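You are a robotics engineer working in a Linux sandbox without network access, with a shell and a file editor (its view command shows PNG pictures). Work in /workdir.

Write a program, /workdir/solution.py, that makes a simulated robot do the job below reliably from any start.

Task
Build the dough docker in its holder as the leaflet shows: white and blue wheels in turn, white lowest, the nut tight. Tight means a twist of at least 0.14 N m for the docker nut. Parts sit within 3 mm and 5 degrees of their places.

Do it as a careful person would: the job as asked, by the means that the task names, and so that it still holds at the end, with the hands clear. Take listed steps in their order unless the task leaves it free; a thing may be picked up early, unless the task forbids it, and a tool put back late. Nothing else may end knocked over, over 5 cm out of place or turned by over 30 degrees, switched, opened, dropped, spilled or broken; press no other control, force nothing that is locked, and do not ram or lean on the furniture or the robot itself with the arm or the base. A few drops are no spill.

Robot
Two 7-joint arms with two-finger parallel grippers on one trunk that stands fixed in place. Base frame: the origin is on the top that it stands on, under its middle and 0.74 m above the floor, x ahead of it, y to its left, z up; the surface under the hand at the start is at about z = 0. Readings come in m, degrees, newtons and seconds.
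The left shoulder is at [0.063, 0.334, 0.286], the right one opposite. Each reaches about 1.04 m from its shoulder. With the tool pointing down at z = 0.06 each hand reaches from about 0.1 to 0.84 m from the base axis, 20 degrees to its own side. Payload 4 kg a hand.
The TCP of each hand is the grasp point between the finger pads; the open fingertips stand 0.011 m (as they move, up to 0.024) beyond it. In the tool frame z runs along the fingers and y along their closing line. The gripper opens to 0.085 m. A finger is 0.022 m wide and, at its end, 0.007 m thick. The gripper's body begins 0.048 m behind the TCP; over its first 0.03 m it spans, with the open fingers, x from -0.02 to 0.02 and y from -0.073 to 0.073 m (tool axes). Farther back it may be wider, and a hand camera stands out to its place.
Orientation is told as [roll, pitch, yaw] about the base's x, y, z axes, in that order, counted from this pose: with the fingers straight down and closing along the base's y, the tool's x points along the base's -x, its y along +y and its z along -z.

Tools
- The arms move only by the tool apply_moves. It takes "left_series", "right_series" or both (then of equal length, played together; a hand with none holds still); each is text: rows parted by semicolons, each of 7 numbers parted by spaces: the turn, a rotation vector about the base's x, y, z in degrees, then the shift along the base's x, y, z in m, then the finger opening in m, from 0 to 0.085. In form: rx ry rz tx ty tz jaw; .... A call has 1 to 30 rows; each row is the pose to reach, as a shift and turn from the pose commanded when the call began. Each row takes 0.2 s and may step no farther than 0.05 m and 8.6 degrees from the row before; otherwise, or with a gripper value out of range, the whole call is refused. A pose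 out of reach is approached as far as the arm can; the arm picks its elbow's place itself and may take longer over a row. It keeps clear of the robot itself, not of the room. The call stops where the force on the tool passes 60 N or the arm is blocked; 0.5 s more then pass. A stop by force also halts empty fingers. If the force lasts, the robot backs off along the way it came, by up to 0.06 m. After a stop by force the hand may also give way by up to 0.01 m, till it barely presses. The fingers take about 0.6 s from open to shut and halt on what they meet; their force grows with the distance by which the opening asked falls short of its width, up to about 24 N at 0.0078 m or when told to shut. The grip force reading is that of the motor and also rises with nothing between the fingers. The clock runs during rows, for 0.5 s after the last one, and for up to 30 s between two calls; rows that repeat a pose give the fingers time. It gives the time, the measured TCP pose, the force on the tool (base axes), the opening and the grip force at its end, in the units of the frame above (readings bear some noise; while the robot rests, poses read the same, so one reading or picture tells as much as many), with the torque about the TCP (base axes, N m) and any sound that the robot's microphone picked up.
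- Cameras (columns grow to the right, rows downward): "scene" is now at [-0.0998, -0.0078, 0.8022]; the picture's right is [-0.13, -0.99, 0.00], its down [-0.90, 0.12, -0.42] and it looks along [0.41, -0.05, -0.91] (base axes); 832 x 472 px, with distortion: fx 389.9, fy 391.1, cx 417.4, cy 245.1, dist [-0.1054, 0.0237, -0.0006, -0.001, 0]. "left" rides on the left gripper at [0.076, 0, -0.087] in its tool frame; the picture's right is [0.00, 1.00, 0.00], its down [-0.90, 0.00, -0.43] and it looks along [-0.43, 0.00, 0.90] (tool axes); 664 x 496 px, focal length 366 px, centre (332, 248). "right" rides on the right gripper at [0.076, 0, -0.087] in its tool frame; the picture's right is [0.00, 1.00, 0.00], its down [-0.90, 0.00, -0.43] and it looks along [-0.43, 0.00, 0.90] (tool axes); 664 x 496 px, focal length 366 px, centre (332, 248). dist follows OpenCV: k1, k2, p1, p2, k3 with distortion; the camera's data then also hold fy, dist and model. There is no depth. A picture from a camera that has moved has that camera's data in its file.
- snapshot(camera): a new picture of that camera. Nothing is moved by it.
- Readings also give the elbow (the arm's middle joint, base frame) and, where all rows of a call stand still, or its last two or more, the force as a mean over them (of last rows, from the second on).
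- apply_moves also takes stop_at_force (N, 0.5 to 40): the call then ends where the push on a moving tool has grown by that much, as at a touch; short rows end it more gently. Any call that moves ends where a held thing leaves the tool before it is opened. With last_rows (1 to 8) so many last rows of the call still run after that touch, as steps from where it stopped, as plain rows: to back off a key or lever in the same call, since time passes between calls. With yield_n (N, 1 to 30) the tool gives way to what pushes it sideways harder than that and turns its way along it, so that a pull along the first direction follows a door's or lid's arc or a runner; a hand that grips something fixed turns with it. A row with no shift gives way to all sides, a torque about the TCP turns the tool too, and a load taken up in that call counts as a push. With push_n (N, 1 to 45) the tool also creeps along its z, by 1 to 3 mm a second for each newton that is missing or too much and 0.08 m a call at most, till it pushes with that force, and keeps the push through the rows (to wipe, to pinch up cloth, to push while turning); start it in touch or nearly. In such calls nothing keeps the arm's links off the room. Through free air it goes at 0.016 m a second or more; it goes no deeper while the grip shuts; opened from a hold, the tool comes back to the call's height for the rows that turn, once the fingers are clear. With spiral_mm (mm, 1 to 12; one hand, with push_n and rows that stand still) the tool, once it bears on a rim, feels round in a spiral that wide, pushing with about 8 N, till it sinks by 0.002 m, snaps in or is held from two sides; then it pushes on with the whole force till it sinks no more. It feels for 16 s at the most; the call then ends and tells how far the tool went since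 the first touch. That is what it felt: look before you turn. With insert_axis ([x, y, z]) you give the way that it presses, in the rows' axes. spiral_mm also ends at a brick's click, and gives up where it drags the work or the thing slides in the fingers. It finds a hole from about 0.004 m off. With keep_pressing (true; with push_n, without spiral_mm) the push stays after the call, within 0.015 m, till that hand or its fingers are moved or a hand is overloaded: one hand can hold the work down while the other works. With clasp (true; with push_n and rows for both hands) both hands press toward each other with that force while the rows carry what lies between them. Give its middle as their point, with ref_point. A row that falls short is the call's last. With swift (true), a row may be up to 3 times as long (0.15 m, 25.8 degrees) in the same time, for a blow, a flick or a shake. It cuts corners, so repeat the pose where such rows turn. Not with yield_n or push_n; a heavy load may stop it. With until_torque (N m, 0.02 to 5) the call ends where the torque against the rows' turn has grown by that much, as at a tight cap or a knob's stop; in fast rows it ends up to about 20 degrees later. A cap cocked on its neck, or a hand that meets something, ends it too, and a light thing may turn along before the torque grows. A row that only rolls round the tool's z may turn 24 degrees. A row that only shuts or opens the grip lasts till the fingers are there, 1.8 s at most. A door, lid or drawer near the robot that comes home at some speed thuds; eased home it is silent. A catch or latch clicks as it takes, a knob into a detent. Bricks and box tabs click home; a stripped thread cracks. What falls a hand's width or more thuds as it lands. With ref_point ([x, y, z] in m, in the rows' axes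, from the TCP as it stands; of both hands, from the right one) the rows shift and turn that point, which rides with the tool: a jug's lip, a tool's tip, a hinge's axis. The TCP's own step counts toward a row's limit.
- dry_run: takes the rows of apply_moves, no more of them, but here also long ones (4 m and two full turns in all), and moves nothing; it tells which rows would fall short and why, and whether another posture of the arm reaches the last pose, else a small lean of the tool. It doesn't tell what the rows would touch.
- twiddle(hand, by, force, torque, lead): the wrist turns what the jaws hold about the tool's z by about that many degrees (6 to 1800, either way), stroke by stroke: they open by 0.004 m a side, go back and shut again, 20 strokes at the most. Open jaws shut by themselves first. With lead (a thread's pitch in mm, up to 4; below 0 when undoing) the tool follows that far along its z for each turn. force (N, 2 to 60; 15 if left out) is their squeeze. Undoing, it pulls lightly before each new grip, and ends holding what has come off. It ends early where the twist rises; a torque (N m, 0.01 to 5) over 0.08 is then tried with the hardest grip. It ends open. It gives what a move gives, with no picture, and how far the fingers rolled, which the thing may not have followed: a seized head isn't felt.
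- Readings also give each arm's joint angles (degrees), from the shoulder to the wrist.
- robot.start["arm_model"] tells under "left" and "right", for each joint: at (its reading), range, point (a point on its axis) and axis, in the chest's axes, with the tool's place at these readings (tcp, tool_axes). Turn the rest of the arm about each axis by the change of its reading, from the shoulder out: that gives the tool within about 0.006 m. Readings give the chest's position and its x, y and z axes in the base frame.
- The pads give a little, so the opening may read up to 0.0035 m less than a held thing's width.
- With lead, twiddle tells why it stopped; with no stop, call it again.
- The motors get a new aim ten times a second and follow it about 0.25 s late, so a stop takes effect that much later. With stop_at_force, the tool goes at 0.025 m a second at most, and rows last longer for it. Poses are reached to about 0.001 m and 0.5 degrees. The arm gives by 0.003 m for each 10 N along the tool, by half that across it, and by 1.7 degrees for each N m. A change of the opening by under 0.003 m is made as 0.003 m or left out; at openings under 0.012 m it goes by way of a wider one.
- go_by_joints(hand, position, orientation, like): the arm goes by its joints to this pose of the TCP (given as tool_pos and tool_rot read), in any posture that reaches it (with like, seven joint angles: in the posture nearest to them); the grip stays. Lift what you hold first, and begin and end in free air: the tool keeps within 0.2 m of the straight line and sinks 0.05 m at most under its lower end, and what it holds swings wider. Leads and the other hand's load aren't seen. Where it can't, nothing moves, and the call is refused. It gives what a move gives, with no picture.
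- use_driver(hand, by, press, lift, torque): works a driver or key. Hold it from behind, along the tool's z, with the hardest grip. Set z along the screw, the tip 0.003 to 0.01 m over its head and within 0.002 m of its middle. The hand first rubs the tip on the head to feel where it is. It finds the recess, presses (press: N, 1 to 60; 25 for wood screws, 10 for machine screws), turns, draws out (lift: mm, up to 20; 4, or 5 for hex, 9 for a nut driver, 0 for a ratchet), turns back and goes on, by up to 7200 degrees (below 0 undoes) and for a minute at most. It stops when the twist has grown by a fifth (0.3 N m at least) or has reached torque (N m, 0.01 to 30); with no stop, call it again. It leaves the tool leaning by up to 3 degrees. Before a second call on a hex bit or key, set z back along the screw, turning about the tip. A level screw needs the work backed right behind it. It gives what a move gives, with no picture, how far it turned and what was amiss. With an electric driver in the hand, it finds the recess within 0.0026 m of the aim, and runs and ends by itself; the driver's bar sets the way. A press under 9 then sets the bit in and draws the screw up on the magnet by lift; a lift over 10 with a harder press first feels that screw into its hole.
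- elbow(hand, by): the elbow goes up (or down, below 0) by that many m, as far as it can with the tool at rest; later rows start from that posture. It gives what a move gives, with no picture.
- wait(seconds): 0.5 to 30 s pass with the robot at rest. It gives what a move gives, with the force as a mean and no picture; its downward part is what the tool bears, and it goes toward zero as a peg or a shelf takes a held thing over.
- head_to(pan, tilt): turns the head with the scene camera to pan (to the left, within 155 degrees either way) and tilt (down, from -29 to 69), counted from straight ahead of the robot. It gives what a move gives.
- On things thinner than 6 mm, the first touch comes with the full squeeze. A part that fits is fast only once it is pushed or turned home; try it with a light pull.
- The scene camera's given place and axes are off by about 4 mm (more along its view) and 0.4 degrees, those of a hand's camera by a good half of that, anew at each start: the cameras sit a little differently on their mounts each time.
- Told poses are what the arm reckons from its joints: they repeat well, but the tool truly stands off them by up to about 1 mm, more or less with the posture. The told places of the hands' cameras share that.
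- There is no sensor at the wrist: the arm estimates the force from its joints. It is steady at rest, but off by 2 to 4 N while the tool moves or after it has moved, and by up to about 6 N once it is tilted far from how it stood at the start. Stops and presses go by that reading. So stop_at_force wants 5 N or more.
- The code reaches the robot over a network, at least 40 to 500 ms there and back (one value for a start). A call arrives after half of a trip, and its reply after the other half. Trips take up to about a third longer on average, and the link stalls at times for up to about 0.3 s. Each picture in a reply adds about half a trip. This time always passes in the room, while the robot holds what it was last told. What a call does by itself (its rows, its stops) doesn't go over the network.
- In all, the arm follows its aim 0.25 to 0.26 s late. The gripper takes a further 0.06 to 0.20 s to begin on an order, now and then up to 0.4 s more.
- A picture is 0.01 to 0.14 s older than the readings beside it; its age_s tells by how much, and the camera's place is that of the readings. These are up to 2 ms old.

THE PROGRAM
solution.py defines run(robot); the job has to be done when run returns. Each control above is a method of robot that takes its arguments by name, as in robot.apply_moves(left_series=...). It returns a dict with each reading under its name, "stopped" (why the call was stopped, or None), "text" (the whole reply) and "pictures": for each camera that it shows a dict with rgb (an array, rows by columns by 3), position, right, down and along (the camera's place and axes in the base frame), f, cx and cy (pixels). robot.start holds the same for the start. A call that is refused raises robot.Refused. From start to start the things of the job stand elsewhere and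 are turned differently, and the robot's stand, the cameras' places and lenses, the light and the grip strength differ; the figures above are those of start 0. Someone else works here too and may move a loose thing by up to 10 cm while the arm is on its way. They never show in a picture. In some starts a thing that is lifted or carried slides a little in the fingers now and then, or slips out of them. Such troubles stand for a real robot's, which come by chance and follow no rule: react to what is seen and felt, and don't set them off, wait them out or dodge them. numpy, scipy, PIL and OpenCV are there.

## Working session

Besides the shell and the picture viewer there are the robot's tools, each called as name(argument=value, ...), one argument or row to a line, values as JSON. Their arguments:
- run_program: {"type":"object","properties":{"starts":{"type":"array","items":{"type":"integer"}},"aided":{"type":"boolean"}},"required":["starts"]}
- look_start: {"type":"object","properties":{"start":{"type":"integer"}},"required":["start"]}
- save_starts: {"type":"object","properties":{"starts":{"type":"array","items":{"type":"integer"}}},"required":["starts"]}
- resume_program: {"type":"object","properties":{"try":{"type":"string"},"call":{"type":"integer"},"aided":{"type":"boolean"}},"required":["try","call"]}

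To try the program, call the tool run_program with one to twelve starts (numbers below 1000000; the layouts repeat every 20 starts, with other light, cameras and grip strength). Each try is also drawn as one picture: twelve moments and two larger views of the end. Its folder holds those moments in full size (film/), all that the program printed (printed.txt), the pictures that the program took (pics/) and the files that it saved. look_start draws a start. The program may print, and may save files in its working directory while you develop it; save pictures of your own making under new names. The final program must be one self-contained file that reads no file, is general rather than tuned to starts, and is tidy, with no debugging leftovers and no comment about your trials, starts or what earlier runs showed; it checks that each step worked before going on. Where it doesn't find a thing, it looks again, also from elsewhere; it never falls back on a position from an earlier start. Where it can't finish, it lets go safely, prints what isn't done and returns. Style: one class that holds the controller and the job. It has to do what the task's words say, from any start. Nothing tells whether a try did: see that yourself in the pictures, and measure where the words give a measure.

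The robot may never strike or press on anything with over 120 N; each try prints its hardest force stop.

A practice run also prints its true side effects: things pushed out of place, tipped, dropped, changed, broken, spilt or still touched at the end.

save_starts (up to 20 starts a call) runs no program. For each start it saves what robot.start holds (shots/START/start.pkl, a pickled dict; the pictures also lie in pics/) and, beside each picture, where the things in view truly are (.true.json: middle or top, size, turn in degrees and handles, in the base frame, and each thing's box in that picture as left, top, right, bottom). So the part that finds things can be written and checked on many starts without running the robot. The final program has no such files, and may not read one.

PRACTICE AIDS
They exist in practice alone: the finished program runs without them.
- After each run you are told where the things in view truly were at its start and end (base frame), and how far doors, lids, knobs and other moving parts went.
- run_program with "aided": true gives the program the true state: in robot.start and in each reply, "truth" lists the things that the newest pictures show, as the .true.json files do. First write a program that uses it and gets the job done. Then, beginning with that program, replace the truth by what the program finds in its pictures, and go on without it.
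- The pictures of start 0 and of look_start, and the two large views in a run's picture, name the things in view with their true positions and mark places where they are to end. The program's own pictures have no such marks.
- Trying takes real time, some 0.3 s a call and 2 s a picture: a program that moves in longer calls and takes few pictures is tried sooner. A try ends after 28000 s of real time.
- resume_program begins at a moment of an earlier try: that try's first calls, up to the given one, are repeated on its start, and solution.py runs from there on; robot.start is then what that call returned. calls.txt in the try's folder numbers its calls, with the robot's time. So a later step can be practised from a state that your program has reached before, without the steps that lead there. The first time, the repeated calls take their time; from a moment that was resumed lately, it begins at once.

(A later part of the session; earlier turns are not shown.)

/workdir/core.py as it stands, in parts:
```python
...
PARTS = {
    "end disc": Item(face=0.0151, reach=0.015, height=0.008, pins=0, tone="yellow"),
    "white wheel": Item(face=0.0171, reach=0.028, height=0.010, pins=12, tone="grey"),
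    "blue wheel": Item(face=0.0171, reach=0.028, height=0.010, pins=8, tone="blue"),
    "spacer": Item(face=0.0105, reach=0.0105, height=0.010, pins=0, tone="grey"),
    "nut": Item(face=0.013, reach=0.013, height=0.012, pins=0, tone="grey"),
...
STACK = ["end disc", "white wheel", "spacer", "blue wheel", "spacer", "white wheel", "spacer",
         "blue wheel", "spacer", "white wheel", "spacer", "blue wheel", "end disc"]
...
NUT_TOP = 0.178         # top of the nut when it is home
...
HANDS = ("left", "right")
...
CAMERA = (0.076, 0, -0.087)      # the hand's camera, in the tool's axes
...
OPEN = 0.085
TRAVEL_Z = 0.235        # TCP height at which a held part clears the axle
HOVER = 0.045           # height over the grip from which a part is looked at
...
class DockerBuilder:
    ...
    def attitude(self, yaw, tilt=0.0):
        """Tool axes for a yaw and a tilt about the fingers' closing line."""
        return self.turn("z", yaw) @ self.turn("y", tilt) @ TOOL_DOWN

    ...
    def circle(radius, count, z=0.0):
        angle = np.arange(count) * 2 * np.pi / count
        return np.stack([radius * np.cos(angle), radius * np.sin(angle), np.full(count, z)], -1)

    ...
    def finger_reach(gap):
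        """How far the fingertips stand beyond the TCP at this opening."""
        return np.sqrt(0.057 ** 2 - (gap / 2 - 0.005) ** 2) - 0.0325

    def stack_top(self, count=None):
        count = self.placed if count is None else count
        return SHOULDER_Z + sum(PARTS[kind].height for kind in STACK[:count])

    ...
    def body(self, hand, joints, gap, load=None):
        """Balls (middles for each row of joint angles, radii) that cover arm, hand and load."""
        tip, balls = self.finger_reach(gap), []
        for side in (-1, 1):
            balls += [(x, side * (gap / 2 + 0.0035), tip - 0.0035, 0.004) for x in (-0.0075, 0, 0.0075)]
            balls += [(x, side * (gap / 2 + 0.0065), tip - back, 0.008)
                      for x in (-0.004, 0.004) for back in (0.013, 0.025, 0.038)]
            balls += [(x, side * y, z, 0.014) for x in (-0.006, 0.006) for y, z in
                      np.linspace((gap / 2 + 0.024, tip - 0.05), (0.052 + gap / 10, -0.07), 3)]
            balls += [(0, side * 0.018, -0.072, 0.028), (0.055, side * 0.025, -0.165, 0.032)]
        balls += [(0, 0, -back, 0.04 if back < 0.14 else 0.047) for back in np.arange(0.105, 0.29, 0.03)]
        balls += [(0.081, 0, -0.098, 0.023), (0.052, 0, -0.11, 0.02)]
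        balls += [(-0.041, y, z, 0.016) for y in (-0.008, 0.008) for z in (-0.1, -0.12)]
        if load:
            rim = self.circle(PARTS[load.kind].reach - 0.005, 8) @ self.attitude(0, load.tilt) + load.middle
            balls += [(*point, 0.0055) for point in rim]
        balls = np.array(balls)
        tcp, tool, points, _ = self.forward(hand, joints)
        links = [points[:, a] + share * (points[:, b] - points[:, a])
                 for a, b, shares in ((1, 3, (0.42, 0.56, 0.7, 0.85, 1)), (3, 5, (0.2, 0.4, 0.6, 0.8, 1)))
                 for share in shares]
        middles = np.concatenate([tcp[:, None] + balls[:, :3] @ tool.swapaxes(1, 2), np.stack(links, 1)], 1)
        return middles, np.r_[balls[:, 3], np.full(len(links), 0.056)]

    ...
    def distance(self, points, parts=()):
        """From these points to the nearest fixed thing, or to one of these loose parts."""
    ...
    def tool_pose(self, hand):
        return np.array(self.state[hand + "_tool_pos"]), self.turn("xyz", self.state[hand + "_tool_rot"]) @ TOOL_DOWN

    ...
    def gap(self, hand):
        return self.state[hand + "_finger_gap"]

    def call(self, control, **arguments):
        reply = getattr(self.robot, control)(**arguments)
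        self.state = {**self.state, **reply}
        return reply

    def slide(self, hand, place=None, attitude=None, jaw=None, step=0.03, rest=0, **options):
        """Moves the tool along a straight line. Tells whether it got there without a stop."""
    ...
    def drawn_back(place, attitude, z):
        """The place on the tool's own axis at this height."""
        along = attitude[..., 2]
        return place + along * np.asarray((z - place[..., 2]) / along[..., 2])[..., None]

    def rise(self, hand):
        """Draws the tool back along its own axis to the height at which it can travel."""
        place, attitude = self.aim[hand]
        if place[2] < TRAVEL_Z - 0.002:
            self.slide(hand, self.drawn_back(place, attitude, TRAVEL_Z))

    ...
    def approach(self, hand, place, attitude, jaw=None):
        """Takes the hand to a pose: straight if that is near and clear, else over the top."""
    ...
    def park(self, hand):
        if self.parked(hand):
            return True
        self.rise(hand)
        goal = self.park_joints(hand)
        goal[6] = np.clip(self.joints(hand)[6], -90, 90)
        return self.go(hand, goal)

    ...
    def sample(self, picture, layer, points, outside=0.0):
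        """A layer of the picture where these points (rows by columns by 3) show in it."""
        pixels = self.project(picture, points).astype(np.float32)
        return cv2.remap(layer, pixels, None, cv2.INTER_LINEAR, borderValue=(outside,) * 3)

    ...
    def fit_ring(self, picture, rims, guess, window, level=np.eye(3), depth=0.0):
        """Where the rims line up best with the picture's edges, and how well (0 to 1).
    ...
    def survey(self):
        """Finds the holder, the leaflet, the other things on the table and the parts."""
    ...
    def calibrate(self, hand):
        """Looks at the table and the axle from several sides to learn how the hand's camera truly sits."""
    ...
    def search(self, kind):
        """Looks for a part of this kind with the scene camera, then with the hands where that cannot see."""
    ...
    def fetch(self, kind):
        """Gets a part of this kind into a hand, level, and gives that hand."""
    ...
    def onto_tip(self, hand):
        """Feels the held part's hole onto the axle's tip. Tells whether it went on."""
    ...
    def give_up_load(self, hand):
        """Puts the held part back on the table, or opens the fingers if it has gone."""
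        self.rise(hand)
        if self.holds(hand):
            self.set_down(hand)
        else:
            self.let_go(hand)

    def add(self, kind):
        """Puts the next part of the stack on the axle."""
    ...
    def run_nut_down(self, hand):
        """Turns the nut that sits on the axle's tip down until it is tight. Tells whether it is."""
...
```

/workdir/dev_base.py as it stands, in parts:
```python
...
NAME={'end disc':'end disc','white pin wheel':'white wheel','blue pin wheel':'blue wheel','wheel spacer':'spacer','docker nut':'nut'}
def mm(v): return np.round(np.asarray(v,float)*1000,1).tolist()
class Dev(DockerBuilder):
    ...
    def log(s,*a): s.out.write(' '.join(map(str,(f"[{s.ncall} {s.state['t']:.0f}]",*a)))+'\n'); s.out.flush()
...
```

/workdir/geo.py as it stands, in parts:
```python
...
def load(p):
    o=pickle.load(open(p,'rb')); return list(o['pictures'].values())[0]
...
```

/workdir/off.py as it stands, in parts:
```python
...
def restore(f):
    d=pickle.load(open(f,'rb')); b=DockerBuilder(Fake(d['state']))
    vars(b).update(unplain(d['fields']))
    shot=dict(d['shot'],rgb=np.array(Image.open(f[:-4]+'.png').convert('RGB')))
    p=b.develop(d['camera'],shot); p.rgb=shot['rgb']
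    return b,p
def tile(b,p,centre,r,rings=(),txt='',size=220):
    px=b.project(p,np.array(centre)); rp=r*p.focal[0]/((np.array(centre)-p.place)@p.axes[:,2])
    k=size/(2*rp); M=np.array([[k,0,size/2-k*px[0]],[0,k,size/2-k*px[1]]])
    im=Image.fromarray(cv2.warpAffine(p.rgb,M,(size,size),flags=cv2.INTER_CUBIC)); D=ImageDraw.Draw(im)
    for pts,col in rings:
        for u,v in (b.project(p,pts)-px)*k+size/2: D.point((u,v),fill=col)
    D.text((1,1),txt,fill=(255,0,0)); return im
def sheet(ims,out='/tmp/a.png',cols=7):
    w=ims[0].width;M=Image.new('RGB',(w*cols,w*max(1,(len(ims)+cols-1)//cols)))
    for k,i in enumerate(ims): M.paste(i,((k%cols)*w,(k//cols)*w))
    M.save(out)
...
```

View /tmp/a.png

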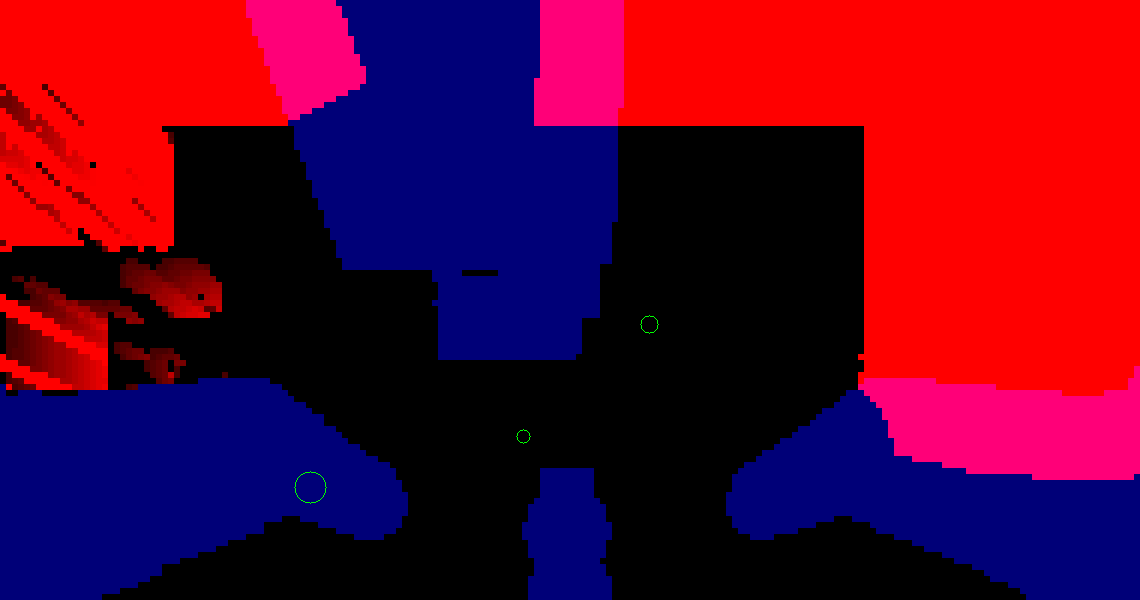

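```bash
cd /workdir && cat > t24.py <<'E'
from off import *
import collections
R=collections.defaultdict(list)
ALL=STACK+['nut']
def meas(b,p,kind,top):
    shape=PARTS[kind]
    middle,fit=b.fit_ring(p,[(shape.face,0,0)],np.r_[b.tip,top],0.0015)
    ring=b.circle(shape.face-0.003,36)+middle
    return b.sample(p,p.tones[shape.tone],ring[None]).mean(),fit,b.sample(p,p.tones['light'],ring[None]).mean()
for f in sorted(glob.glob('runs/01[12]_*/d*on_axle*.pkl')):
    b,p=restore(f); n=b.placed
    top=lambda n: NUT_TOP if n==13 else b.stack_top(n+1)
    R[(n,ALL[n],'yes')].append(meas(b,p,ALL[n],top(n)))
    if n<13: R[(n+1,ALL[n+1],'no')].append(meas(b,p,ALL[n+1],top(n+1)))
for k in sorted(R):
    v=np.array(R[k]); print(k,len(v),'tone',v[:,0].min().round(2),v[:,0].max().round(2),'fit',v[:,1].min().round(2),v[:,1].max().round(2),'light',v[:,2].min().round(2),v[:,2].max().round(2))
E
python t24.py; for s in 11 1 2 3 6 9 13 16 18; do grep -o "fingers rolled: [0-9.]*" runs/012_start$s/log.txt | awk '{s+=$3; l=l" "$3} END{print s, l}'; done
```

```text
(0, 'end disc', 'yes') 13 tone 0.86 0.9 fit 0.5 0.63 light -0.46 -0.3
(1, 'white wheel', 'no') 13 tone 0.0 0.07 fit 0.18 0.34 light -0.48 -0.31
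(1, 'white wheel', 'yes') 13 tone 0.96 1.0 fit 0.2 0.27 light 0.02 0.16
(2, 'spacer', 'no') 13 tone 0.89 0.99 fit 0.07 0.17 light -0.16 0.03
(2, 'spacer', 'yes') 13 tone 0.9 0.97 fit 0.45 0.54 light -1.04 -0.82
(3, 'blue wheel', 'no') 13 tone 0.0 0.0 fit -0.02 0.03 light -0.4 -0.22
(3, 'blue wheel', 'yes') 13 tone 0.88 0.9 fit 0.26 0.37 light -0.59 -0.46
(4, 'spacer', 'no') 13 tone 0.0 0.09 fit 0.04 0.11 light -0.73 -0.63
(4, 'spacer', 'yes') 13 tone 0.91 0.98 fit 0.47 0.59 light -1.03 -0.87
(5, 'white wheel', 'no') 13 tone 0.19 0.29 fit 0.02 0.06 light -0.66 -0.52
(5, 'white wheel', 'yes') 13 tone 0.94 0.98 fit 0.24 0.29 light 0.03 0.15
(6, 'spacer', 'no') 13 tone 0.82 0.98 fit 0.06 0.17 light -0.14 -0.01
(6, 'spacer', 'yes') 13 tone 0.89 0.95 fit 0.44 0.57 light -1.09 -0.87
(7, 'blue wheel', 'no') 13 tone 0.0 0.04 fit -0.0 0.06 light -0.34 -0.21
(7, 'blue wheel', 'yes') 13 tone 0.9 0.94 fit 0.29 0.36 light -0.7 -0.5
(8, 'spacer', 'no') 13 tone 0.0 0.0 fit 0.01 0.11 light -0.82 -0.66
(8, 'spacer', 'yes') 13 tone 0.92 0.97 fit 0.51 0.61 light -1.17 -0.92
(9, 'white wheel', 'no') 13 tone 0.12 0.24 fit 0.06 0.1 light -0.66 -0.51
(9, 'white wheel', 'yes') 13 tone 1.0 1.0 fit 0.27 0.34 light -0.02 0.14
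(10, 'spacer', 'no') 13 tone 0.91 1.0 fit 0.06 0.21 light -0.24 -0.07
(10, 'spacer', 'yes') 13 tone 0.99 1.0 fit 0.45 0.54 light -1.19 -0.89
(11, 'blue wheel', 'no') 13 tone 0.0 0.13 fit 0.03 0.12 light -0.33 -0.16
(11, 'blue wheel', 'yes') 11 tone 0.9 0.92 fit 0.36 0.48 light -0.62 -0.4
(12, 'end disc', 'no') 11 tone 0.0 0.0 fit 0.07 0.2 light -0.62 -0.4
(12, 'end disc', 'yes') 11 tone 0.9 0.96 fit 0.68 0.76 light -0.49 -0.28
(13, 'nut', 'no') 11 tone 0.02 0.11 fit 0.05 0.1 light -0.53 -0.2
(13, 'nut', 'yes') 10 tone 1.0 1.0 fit 0.5 0.67 light -0.14 0.19
2143  300.0 300.0 300.0 300.0 300.0 300.0 300.0 42.0 1.0
2170  300.0 300.0 300.0 300.0 300.0 300.0 300.0 70.0 0.0
2147  300.0 300.0 300.0 300.0 300.0 300.0 300.0 45.0 2.0
2164  300.0 300.0 300.0 300.0 300.0 300.0 300.0 62.0 2.0
2173  300.0 300.0 300.0 300.0 300.0 300.0 300.0 72.0 1.0
2152  300.0 300.0 300.0 300.0 300.0 300.0 300.0 50.0 2.0
2155  300.0 300.0 300.0 300.0 300.0 300.0 300.0 53.0 2.0
2144  300.0 300.0 300.0 300.0 300.0 300.0 300.0 42.0 2.0
2157  300.0 300.0 300.0 300.0 300.0 300.0 300.0 42.0 15.0
```

```bash
cd /workdir && cat > ed.py <<'E'
class Ed:
    def __init__(s,f='core.py'): s.f=f; s.s=open(f).read()
    def rep(s,a,b,n=1):
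        assert s.s.count(a)==n,(s.s.count(a),a); s.s=s.s.replace(a,b)
    def method(s,name,new):
        i=s.s.index(f'    def {name}('); import re
        m=re.search(r'\n(    def |    @|    # -----|\n\ndef |\ndef )',s.s[i+10:]); j=i+10+m.start()+1 if m else len(s.s)
        s.s=s.s[:i]+(new.strip('\n')+'\n\n' if new else '')+s.s[j:]
    def save(s): open(s.f,'w').write(s.s)
E
python - <<'E'
from ed import Ed
e=Ed()
e.rep("(25, 0), (-25, 0), (35, 0)]]","(25, 0), (-25, 0)],\n           [(35, 0), (-35, 0), (45, 0), (-45, 0)]]")
e.rep("""        failed = np.zeros(len(ways))
""","""        # A grip counts as failed where the camera would not see the part, or where a like one did fail.
        top = np.r_[part.xy, part.top]
        eyes = self.drawn_back(places, attitudes, places[:, 2] + HOVER) + attitudes @ CAMERA
        failed = 1 * (self.distance(top + np.linspace(0.1, 1, 16)[:, None, None] * (eyes - top)).min(0) < 0.004)
""")
e.rep("(shape.pins or fit > 0.27)","(shape.pins or fit > 0.32)")
e.save()
import pickle,glob
d=pickle.load(open(sorted(glob.glob('runs/012_start3/d*on_axle*.pkl'))[-1],'rb'))
print([t for t in d['state']['truth'] if 'nut' in t['name'] or 'frame' in t['name']]); print(d['state'].keys())
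E
cat > xdrop.py <<'E'
import os
def start_no(): 
    import re
    return int(re.search(r'start(\d+)',os.getcwd()).group(1))
def nut_test(b):
    hand=b.fetch('nut'); assert b.onto_tip(hand)
    b.log('RUN DOWN',b.run_nut_down(hand))
    b.approach(hand,np.r_[b.tip,TRAVEL_Z],b.attitude(180),0.039)
    b.slide(hand,np.r_[b.tip,NUT_TOP-0.012+0.001+b.finger_reach(0.026)]); b.slide(hand,jaw=0); b.slide(hand,jaw=0,rest=3)
    def rep(tag):
        r=b.call('wait',seconds=0.5); b.call('snapshot',camera=hand)
        b.log('T',tag,r[hand+'_tool_rot'][2],r[hand+'_torque'][2],[t['yaw'] for t in b.state['truth'] if 'nut' in t['name']],b.gap(hand))
    b.who='nut'; rep(0)
    for a in (0.3,0.6,0.9,1.2,1.5,2,2.5,3,4,5,6,8):
        b.slide(hand,attitude=b.attitude(180-a)); rep(a)
    b.slide(hand,jaw=0.039); rep('open'); b.rise(hand)
def drop_test(b,rng):
    n=int(rng.choice([2,4,6]))
    for kind in STACK[:n]: b.add(kind)
    kinds=list(rng.permutation(STACK[n:]+['nut']))
    for i,kind in enumerate(kinds[:8]):
        try: hand=b.fetch(kind)
        except Stuck: continue
        ang=rng.uniform(0,2*np.pi); u=np.array([np.cos(ang),np.sin(ang),0])
        r=rng.choice([0.02,0.04,0.04,0.06,0.08,0.15]); a=rng.uniform(0,2*np.pi) if r!=0.04 else np.pi
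        p=np.r_[b.tip+r*np.array([-abs(np.cos(a)) if r>0.1 else np.cos(a),np.sin(a)]),TRAVEL_Z]
        v=rng.choice([0.0,0.015,0.03]); at=b.attitude(180+rng.uniform(-30,30),rng.choice([0,0,4,8]))
        if not b.approach(hand,p-2*v*u,at): b.give_up_load(hand); continue
        w=2*PARTS[kind].reach+0.012
        rows='; '.join('0 0 0 %.4f %.4f 0 %.4f'%(*(u[:2]*v*k),w) for k in range(1,5))
        b.held[hand]=None; b.jaw[hand]=w; b.call('apply_moves',**{hand+'_series':rows}); b.aim[hand]=(b.tool_pose(hand)[0],at)
        old=[np.array(q.xy) for q in b.parts]
        b.park(hand); b.who='drop'; b.call('snapshot',camera='scene')
        T=[t for t in b.state['truth'] if NAME.get(t['name'])==kind]
        T=[t for t in T if min([np.linalg.norm(t['centre'][:2]-q) for q in old+getattr(b,'dropped',[])]+[1])>0.012 and not(np.linalg.norm(t['centre'][:2]-b.tip)<0.002 and t['centre'][2]<b.stack_top())]
        b.log('DROP',kind,'at',mm(p[:2]-b.tip),'v',v,'->',[(mm(np.array(t['centre'])-np.r_[b.tip,0]),t['tilt']) for t in T])
        for t in T[:1]:
            c=np.array(t['centre']); b.dropped=getattr(b,'dropped',[])+[c[:2]]
            if np.linalg.norm(c[:2]-b.tip)<0.002: return
            if t['tilt']>3 or c[2]>0.008:
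                for yaw in (180,100,260,20):
                    at=b.attitude(yaw)
                    if b.approach(hand,np.r_[c[:2],TRAVEL_Z]+at@(-0.06,0,0),at,OPEN): b.who='odd'; b.call('snapshot',camera=hand)
        b.parts=[q for q in b.parts if min([np.linalg.norm(q.xy-d) for d in getattr(b,'dropped',[])]+[1])>0.02]
        keep=b.ours
        if not hasattr(b,'patched'):
            b.patched=1; b.ours=lambda q,keep=keep: keep(q) and min([np.linalg.norm(q.xy-d) for d in getattr(b,'dropped',[])]+[1])>0.02
def run(robot):
    b=Dev(robot); t=time.time(); s=start_no()
    try:
        b.survey()
        if s in (0,4): nut_test(b)
        elif s==15:
            b.calibrate('left'); b.parts=[q for q in b.parts if q.kind!='blue wheel' or q.xy[0]<0.12]
            keep=b.ours; b.ours=lambda q: keep(q) and (q.kind!='blue wheel' or q.xy[0]<0.12 or b.held['left'] is not None or any(p.kind=='blue wheel' and np.linalg.norm(p.xy-q.xy)<0.02 for p in b.parts))
            b.log(b.fetch('blue wheel'))
        else: drop_test(b,np.random.default_rng(s))
    except Exception: print(traceback.format_exc()[-900:]); b.log(traceback.format_exc())
    print('real',round(time.time()-t))
E
sed -i "s/if s.who=='calibrate' and s.n<8.*//" dev_base.py; cat core.py dev_base.py xdrop.py > solution.py; python -c "import ast;ast.parse(open('solution.py').read())"; cat > t20b.py <<'E'
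from off import *
def box(x0,x1,y,z0,z1):
    t=np.linspace(0,1,40)[:,None]; c=np.array([(x,yy,z) for x in (x0,x1) for yy in(-y,y) for z in (z0,z1)]); P=[]
    for i in range(8):
        for j in range(i):
            if (c[i]!=c[j]).sum()==1: P.append(c[i]+t*(c[j]-c[i]))
    return np.concatenate(P)
ims=[]
for f in sorted(glob.glob('runs/012_*/d*side*.pkl')):
    b,p=restore(f); p.rgb=(255*(p.rgb/255.)**0.5).astype(np.uint8)
    for h in HANDS:
        pl,at=b.tool_pose(h)
        if pl[2]<0.3:
            c=pl+at@(-0.03,0,-0.11); v=p.place-c; v=at.T@v/np.linalg.norm(v)
            ims.append((abs(v[0]),tile(b,p,c,0.08,[(pl+box(-0.035,-0.052,0.016,-0.092,-0.128)@at.T,(255,0,0))],f'{f[9:17]} {h} {v.round(1)}',400)))
sheet([i for _,i in sorted(ims,key=lambda x:x[0])[:8]],cols=4)
E
python t20b.py
```

```text
[{'name': 'docker nut', 'centre': [0.345, -0.133, 0.172], 'size': [0.027, 0.026, 0.012], 'yaw': 144.0, 'tilt': 0, 'foot_top_z': [0.166, 0.178]}, {'name': 'docker frame', 'centre': [0.345, -0.222, 0.097], 'size': [0.201, 0.025, 0.165], 'yaw': -90.0, 'tilt': 0, 'foot_top_z': [0.014, 0.179]}]
dict_keys(['stopped', 'text', 't', 'left_tool_pos', 'left_tool_rot', 'left_contact_force', 'left_torque', 'left_finger_gap', 'left_gripper_force', 'left_joint angles', 'left_elbow', 'right_tool_pos', 'right_tool_rot', 'right_contact_force', 'right_torque', 'right_finger_gap', 'right_gripper_force', 'right_joint angles', 'right_elbow', 'chest position', 'chest axes', 'head pan, tilt', 'truth', 'arm_model', 'taken', 'left_mean force', 'right_mean force', "right joints allow a turn about the tool's z of", "left joints allow a turn about the tool's z of", 'stopped in row 5 (right hand)', 'fingers rolled', 'strokes'])
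```

View /tmp/a.png

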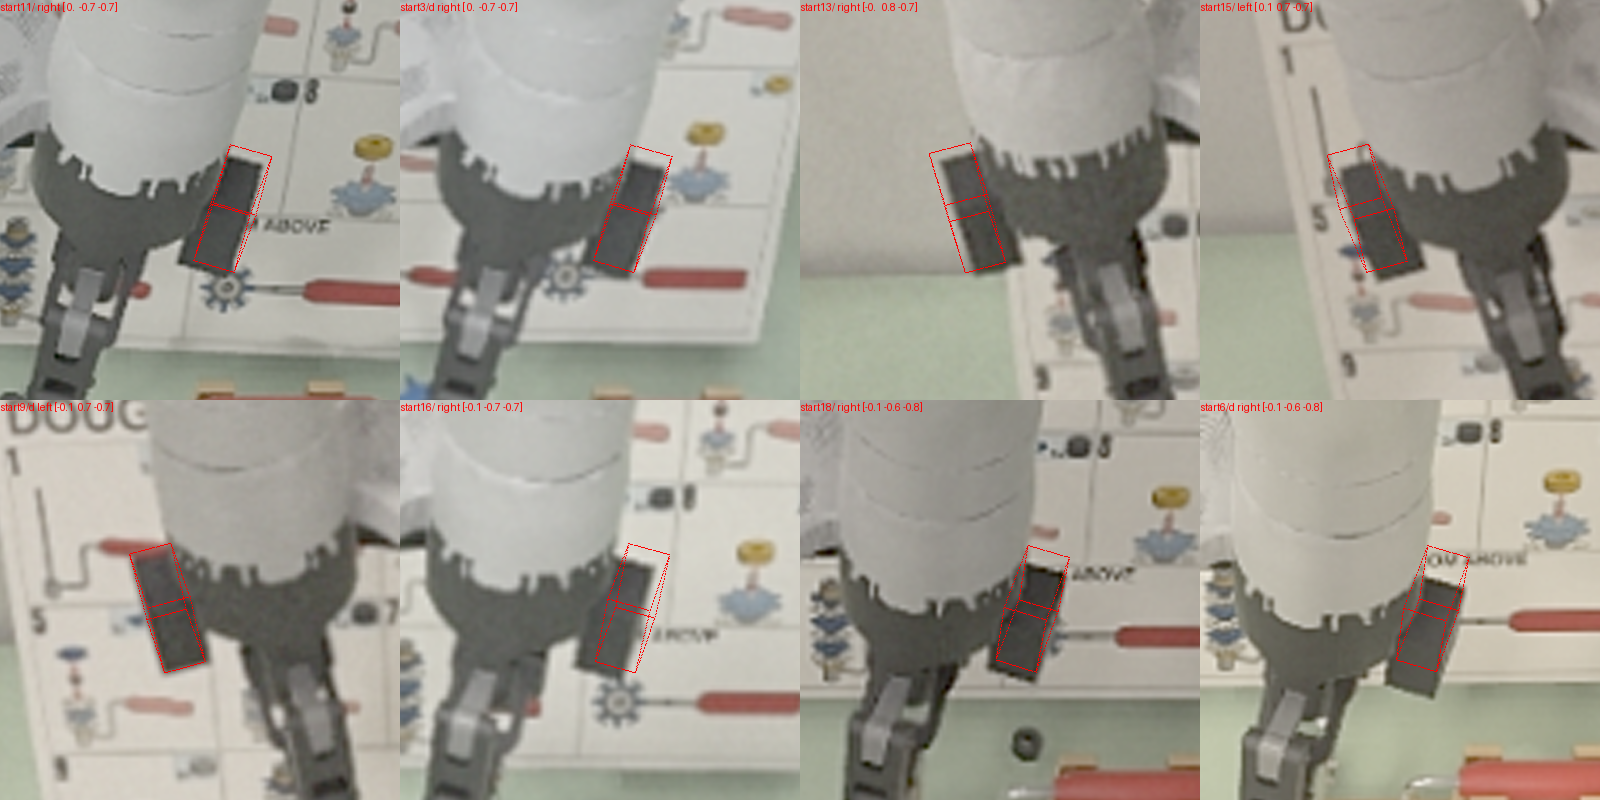

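```bash
cd /workdir && sed -i 's/for z in (-0.1, -0.12)\]/for z in (-0.097, -0.117)]/' core.py && cat core.py dev_base.py xdrop.py > solution.py
```

```text
(no output)
```

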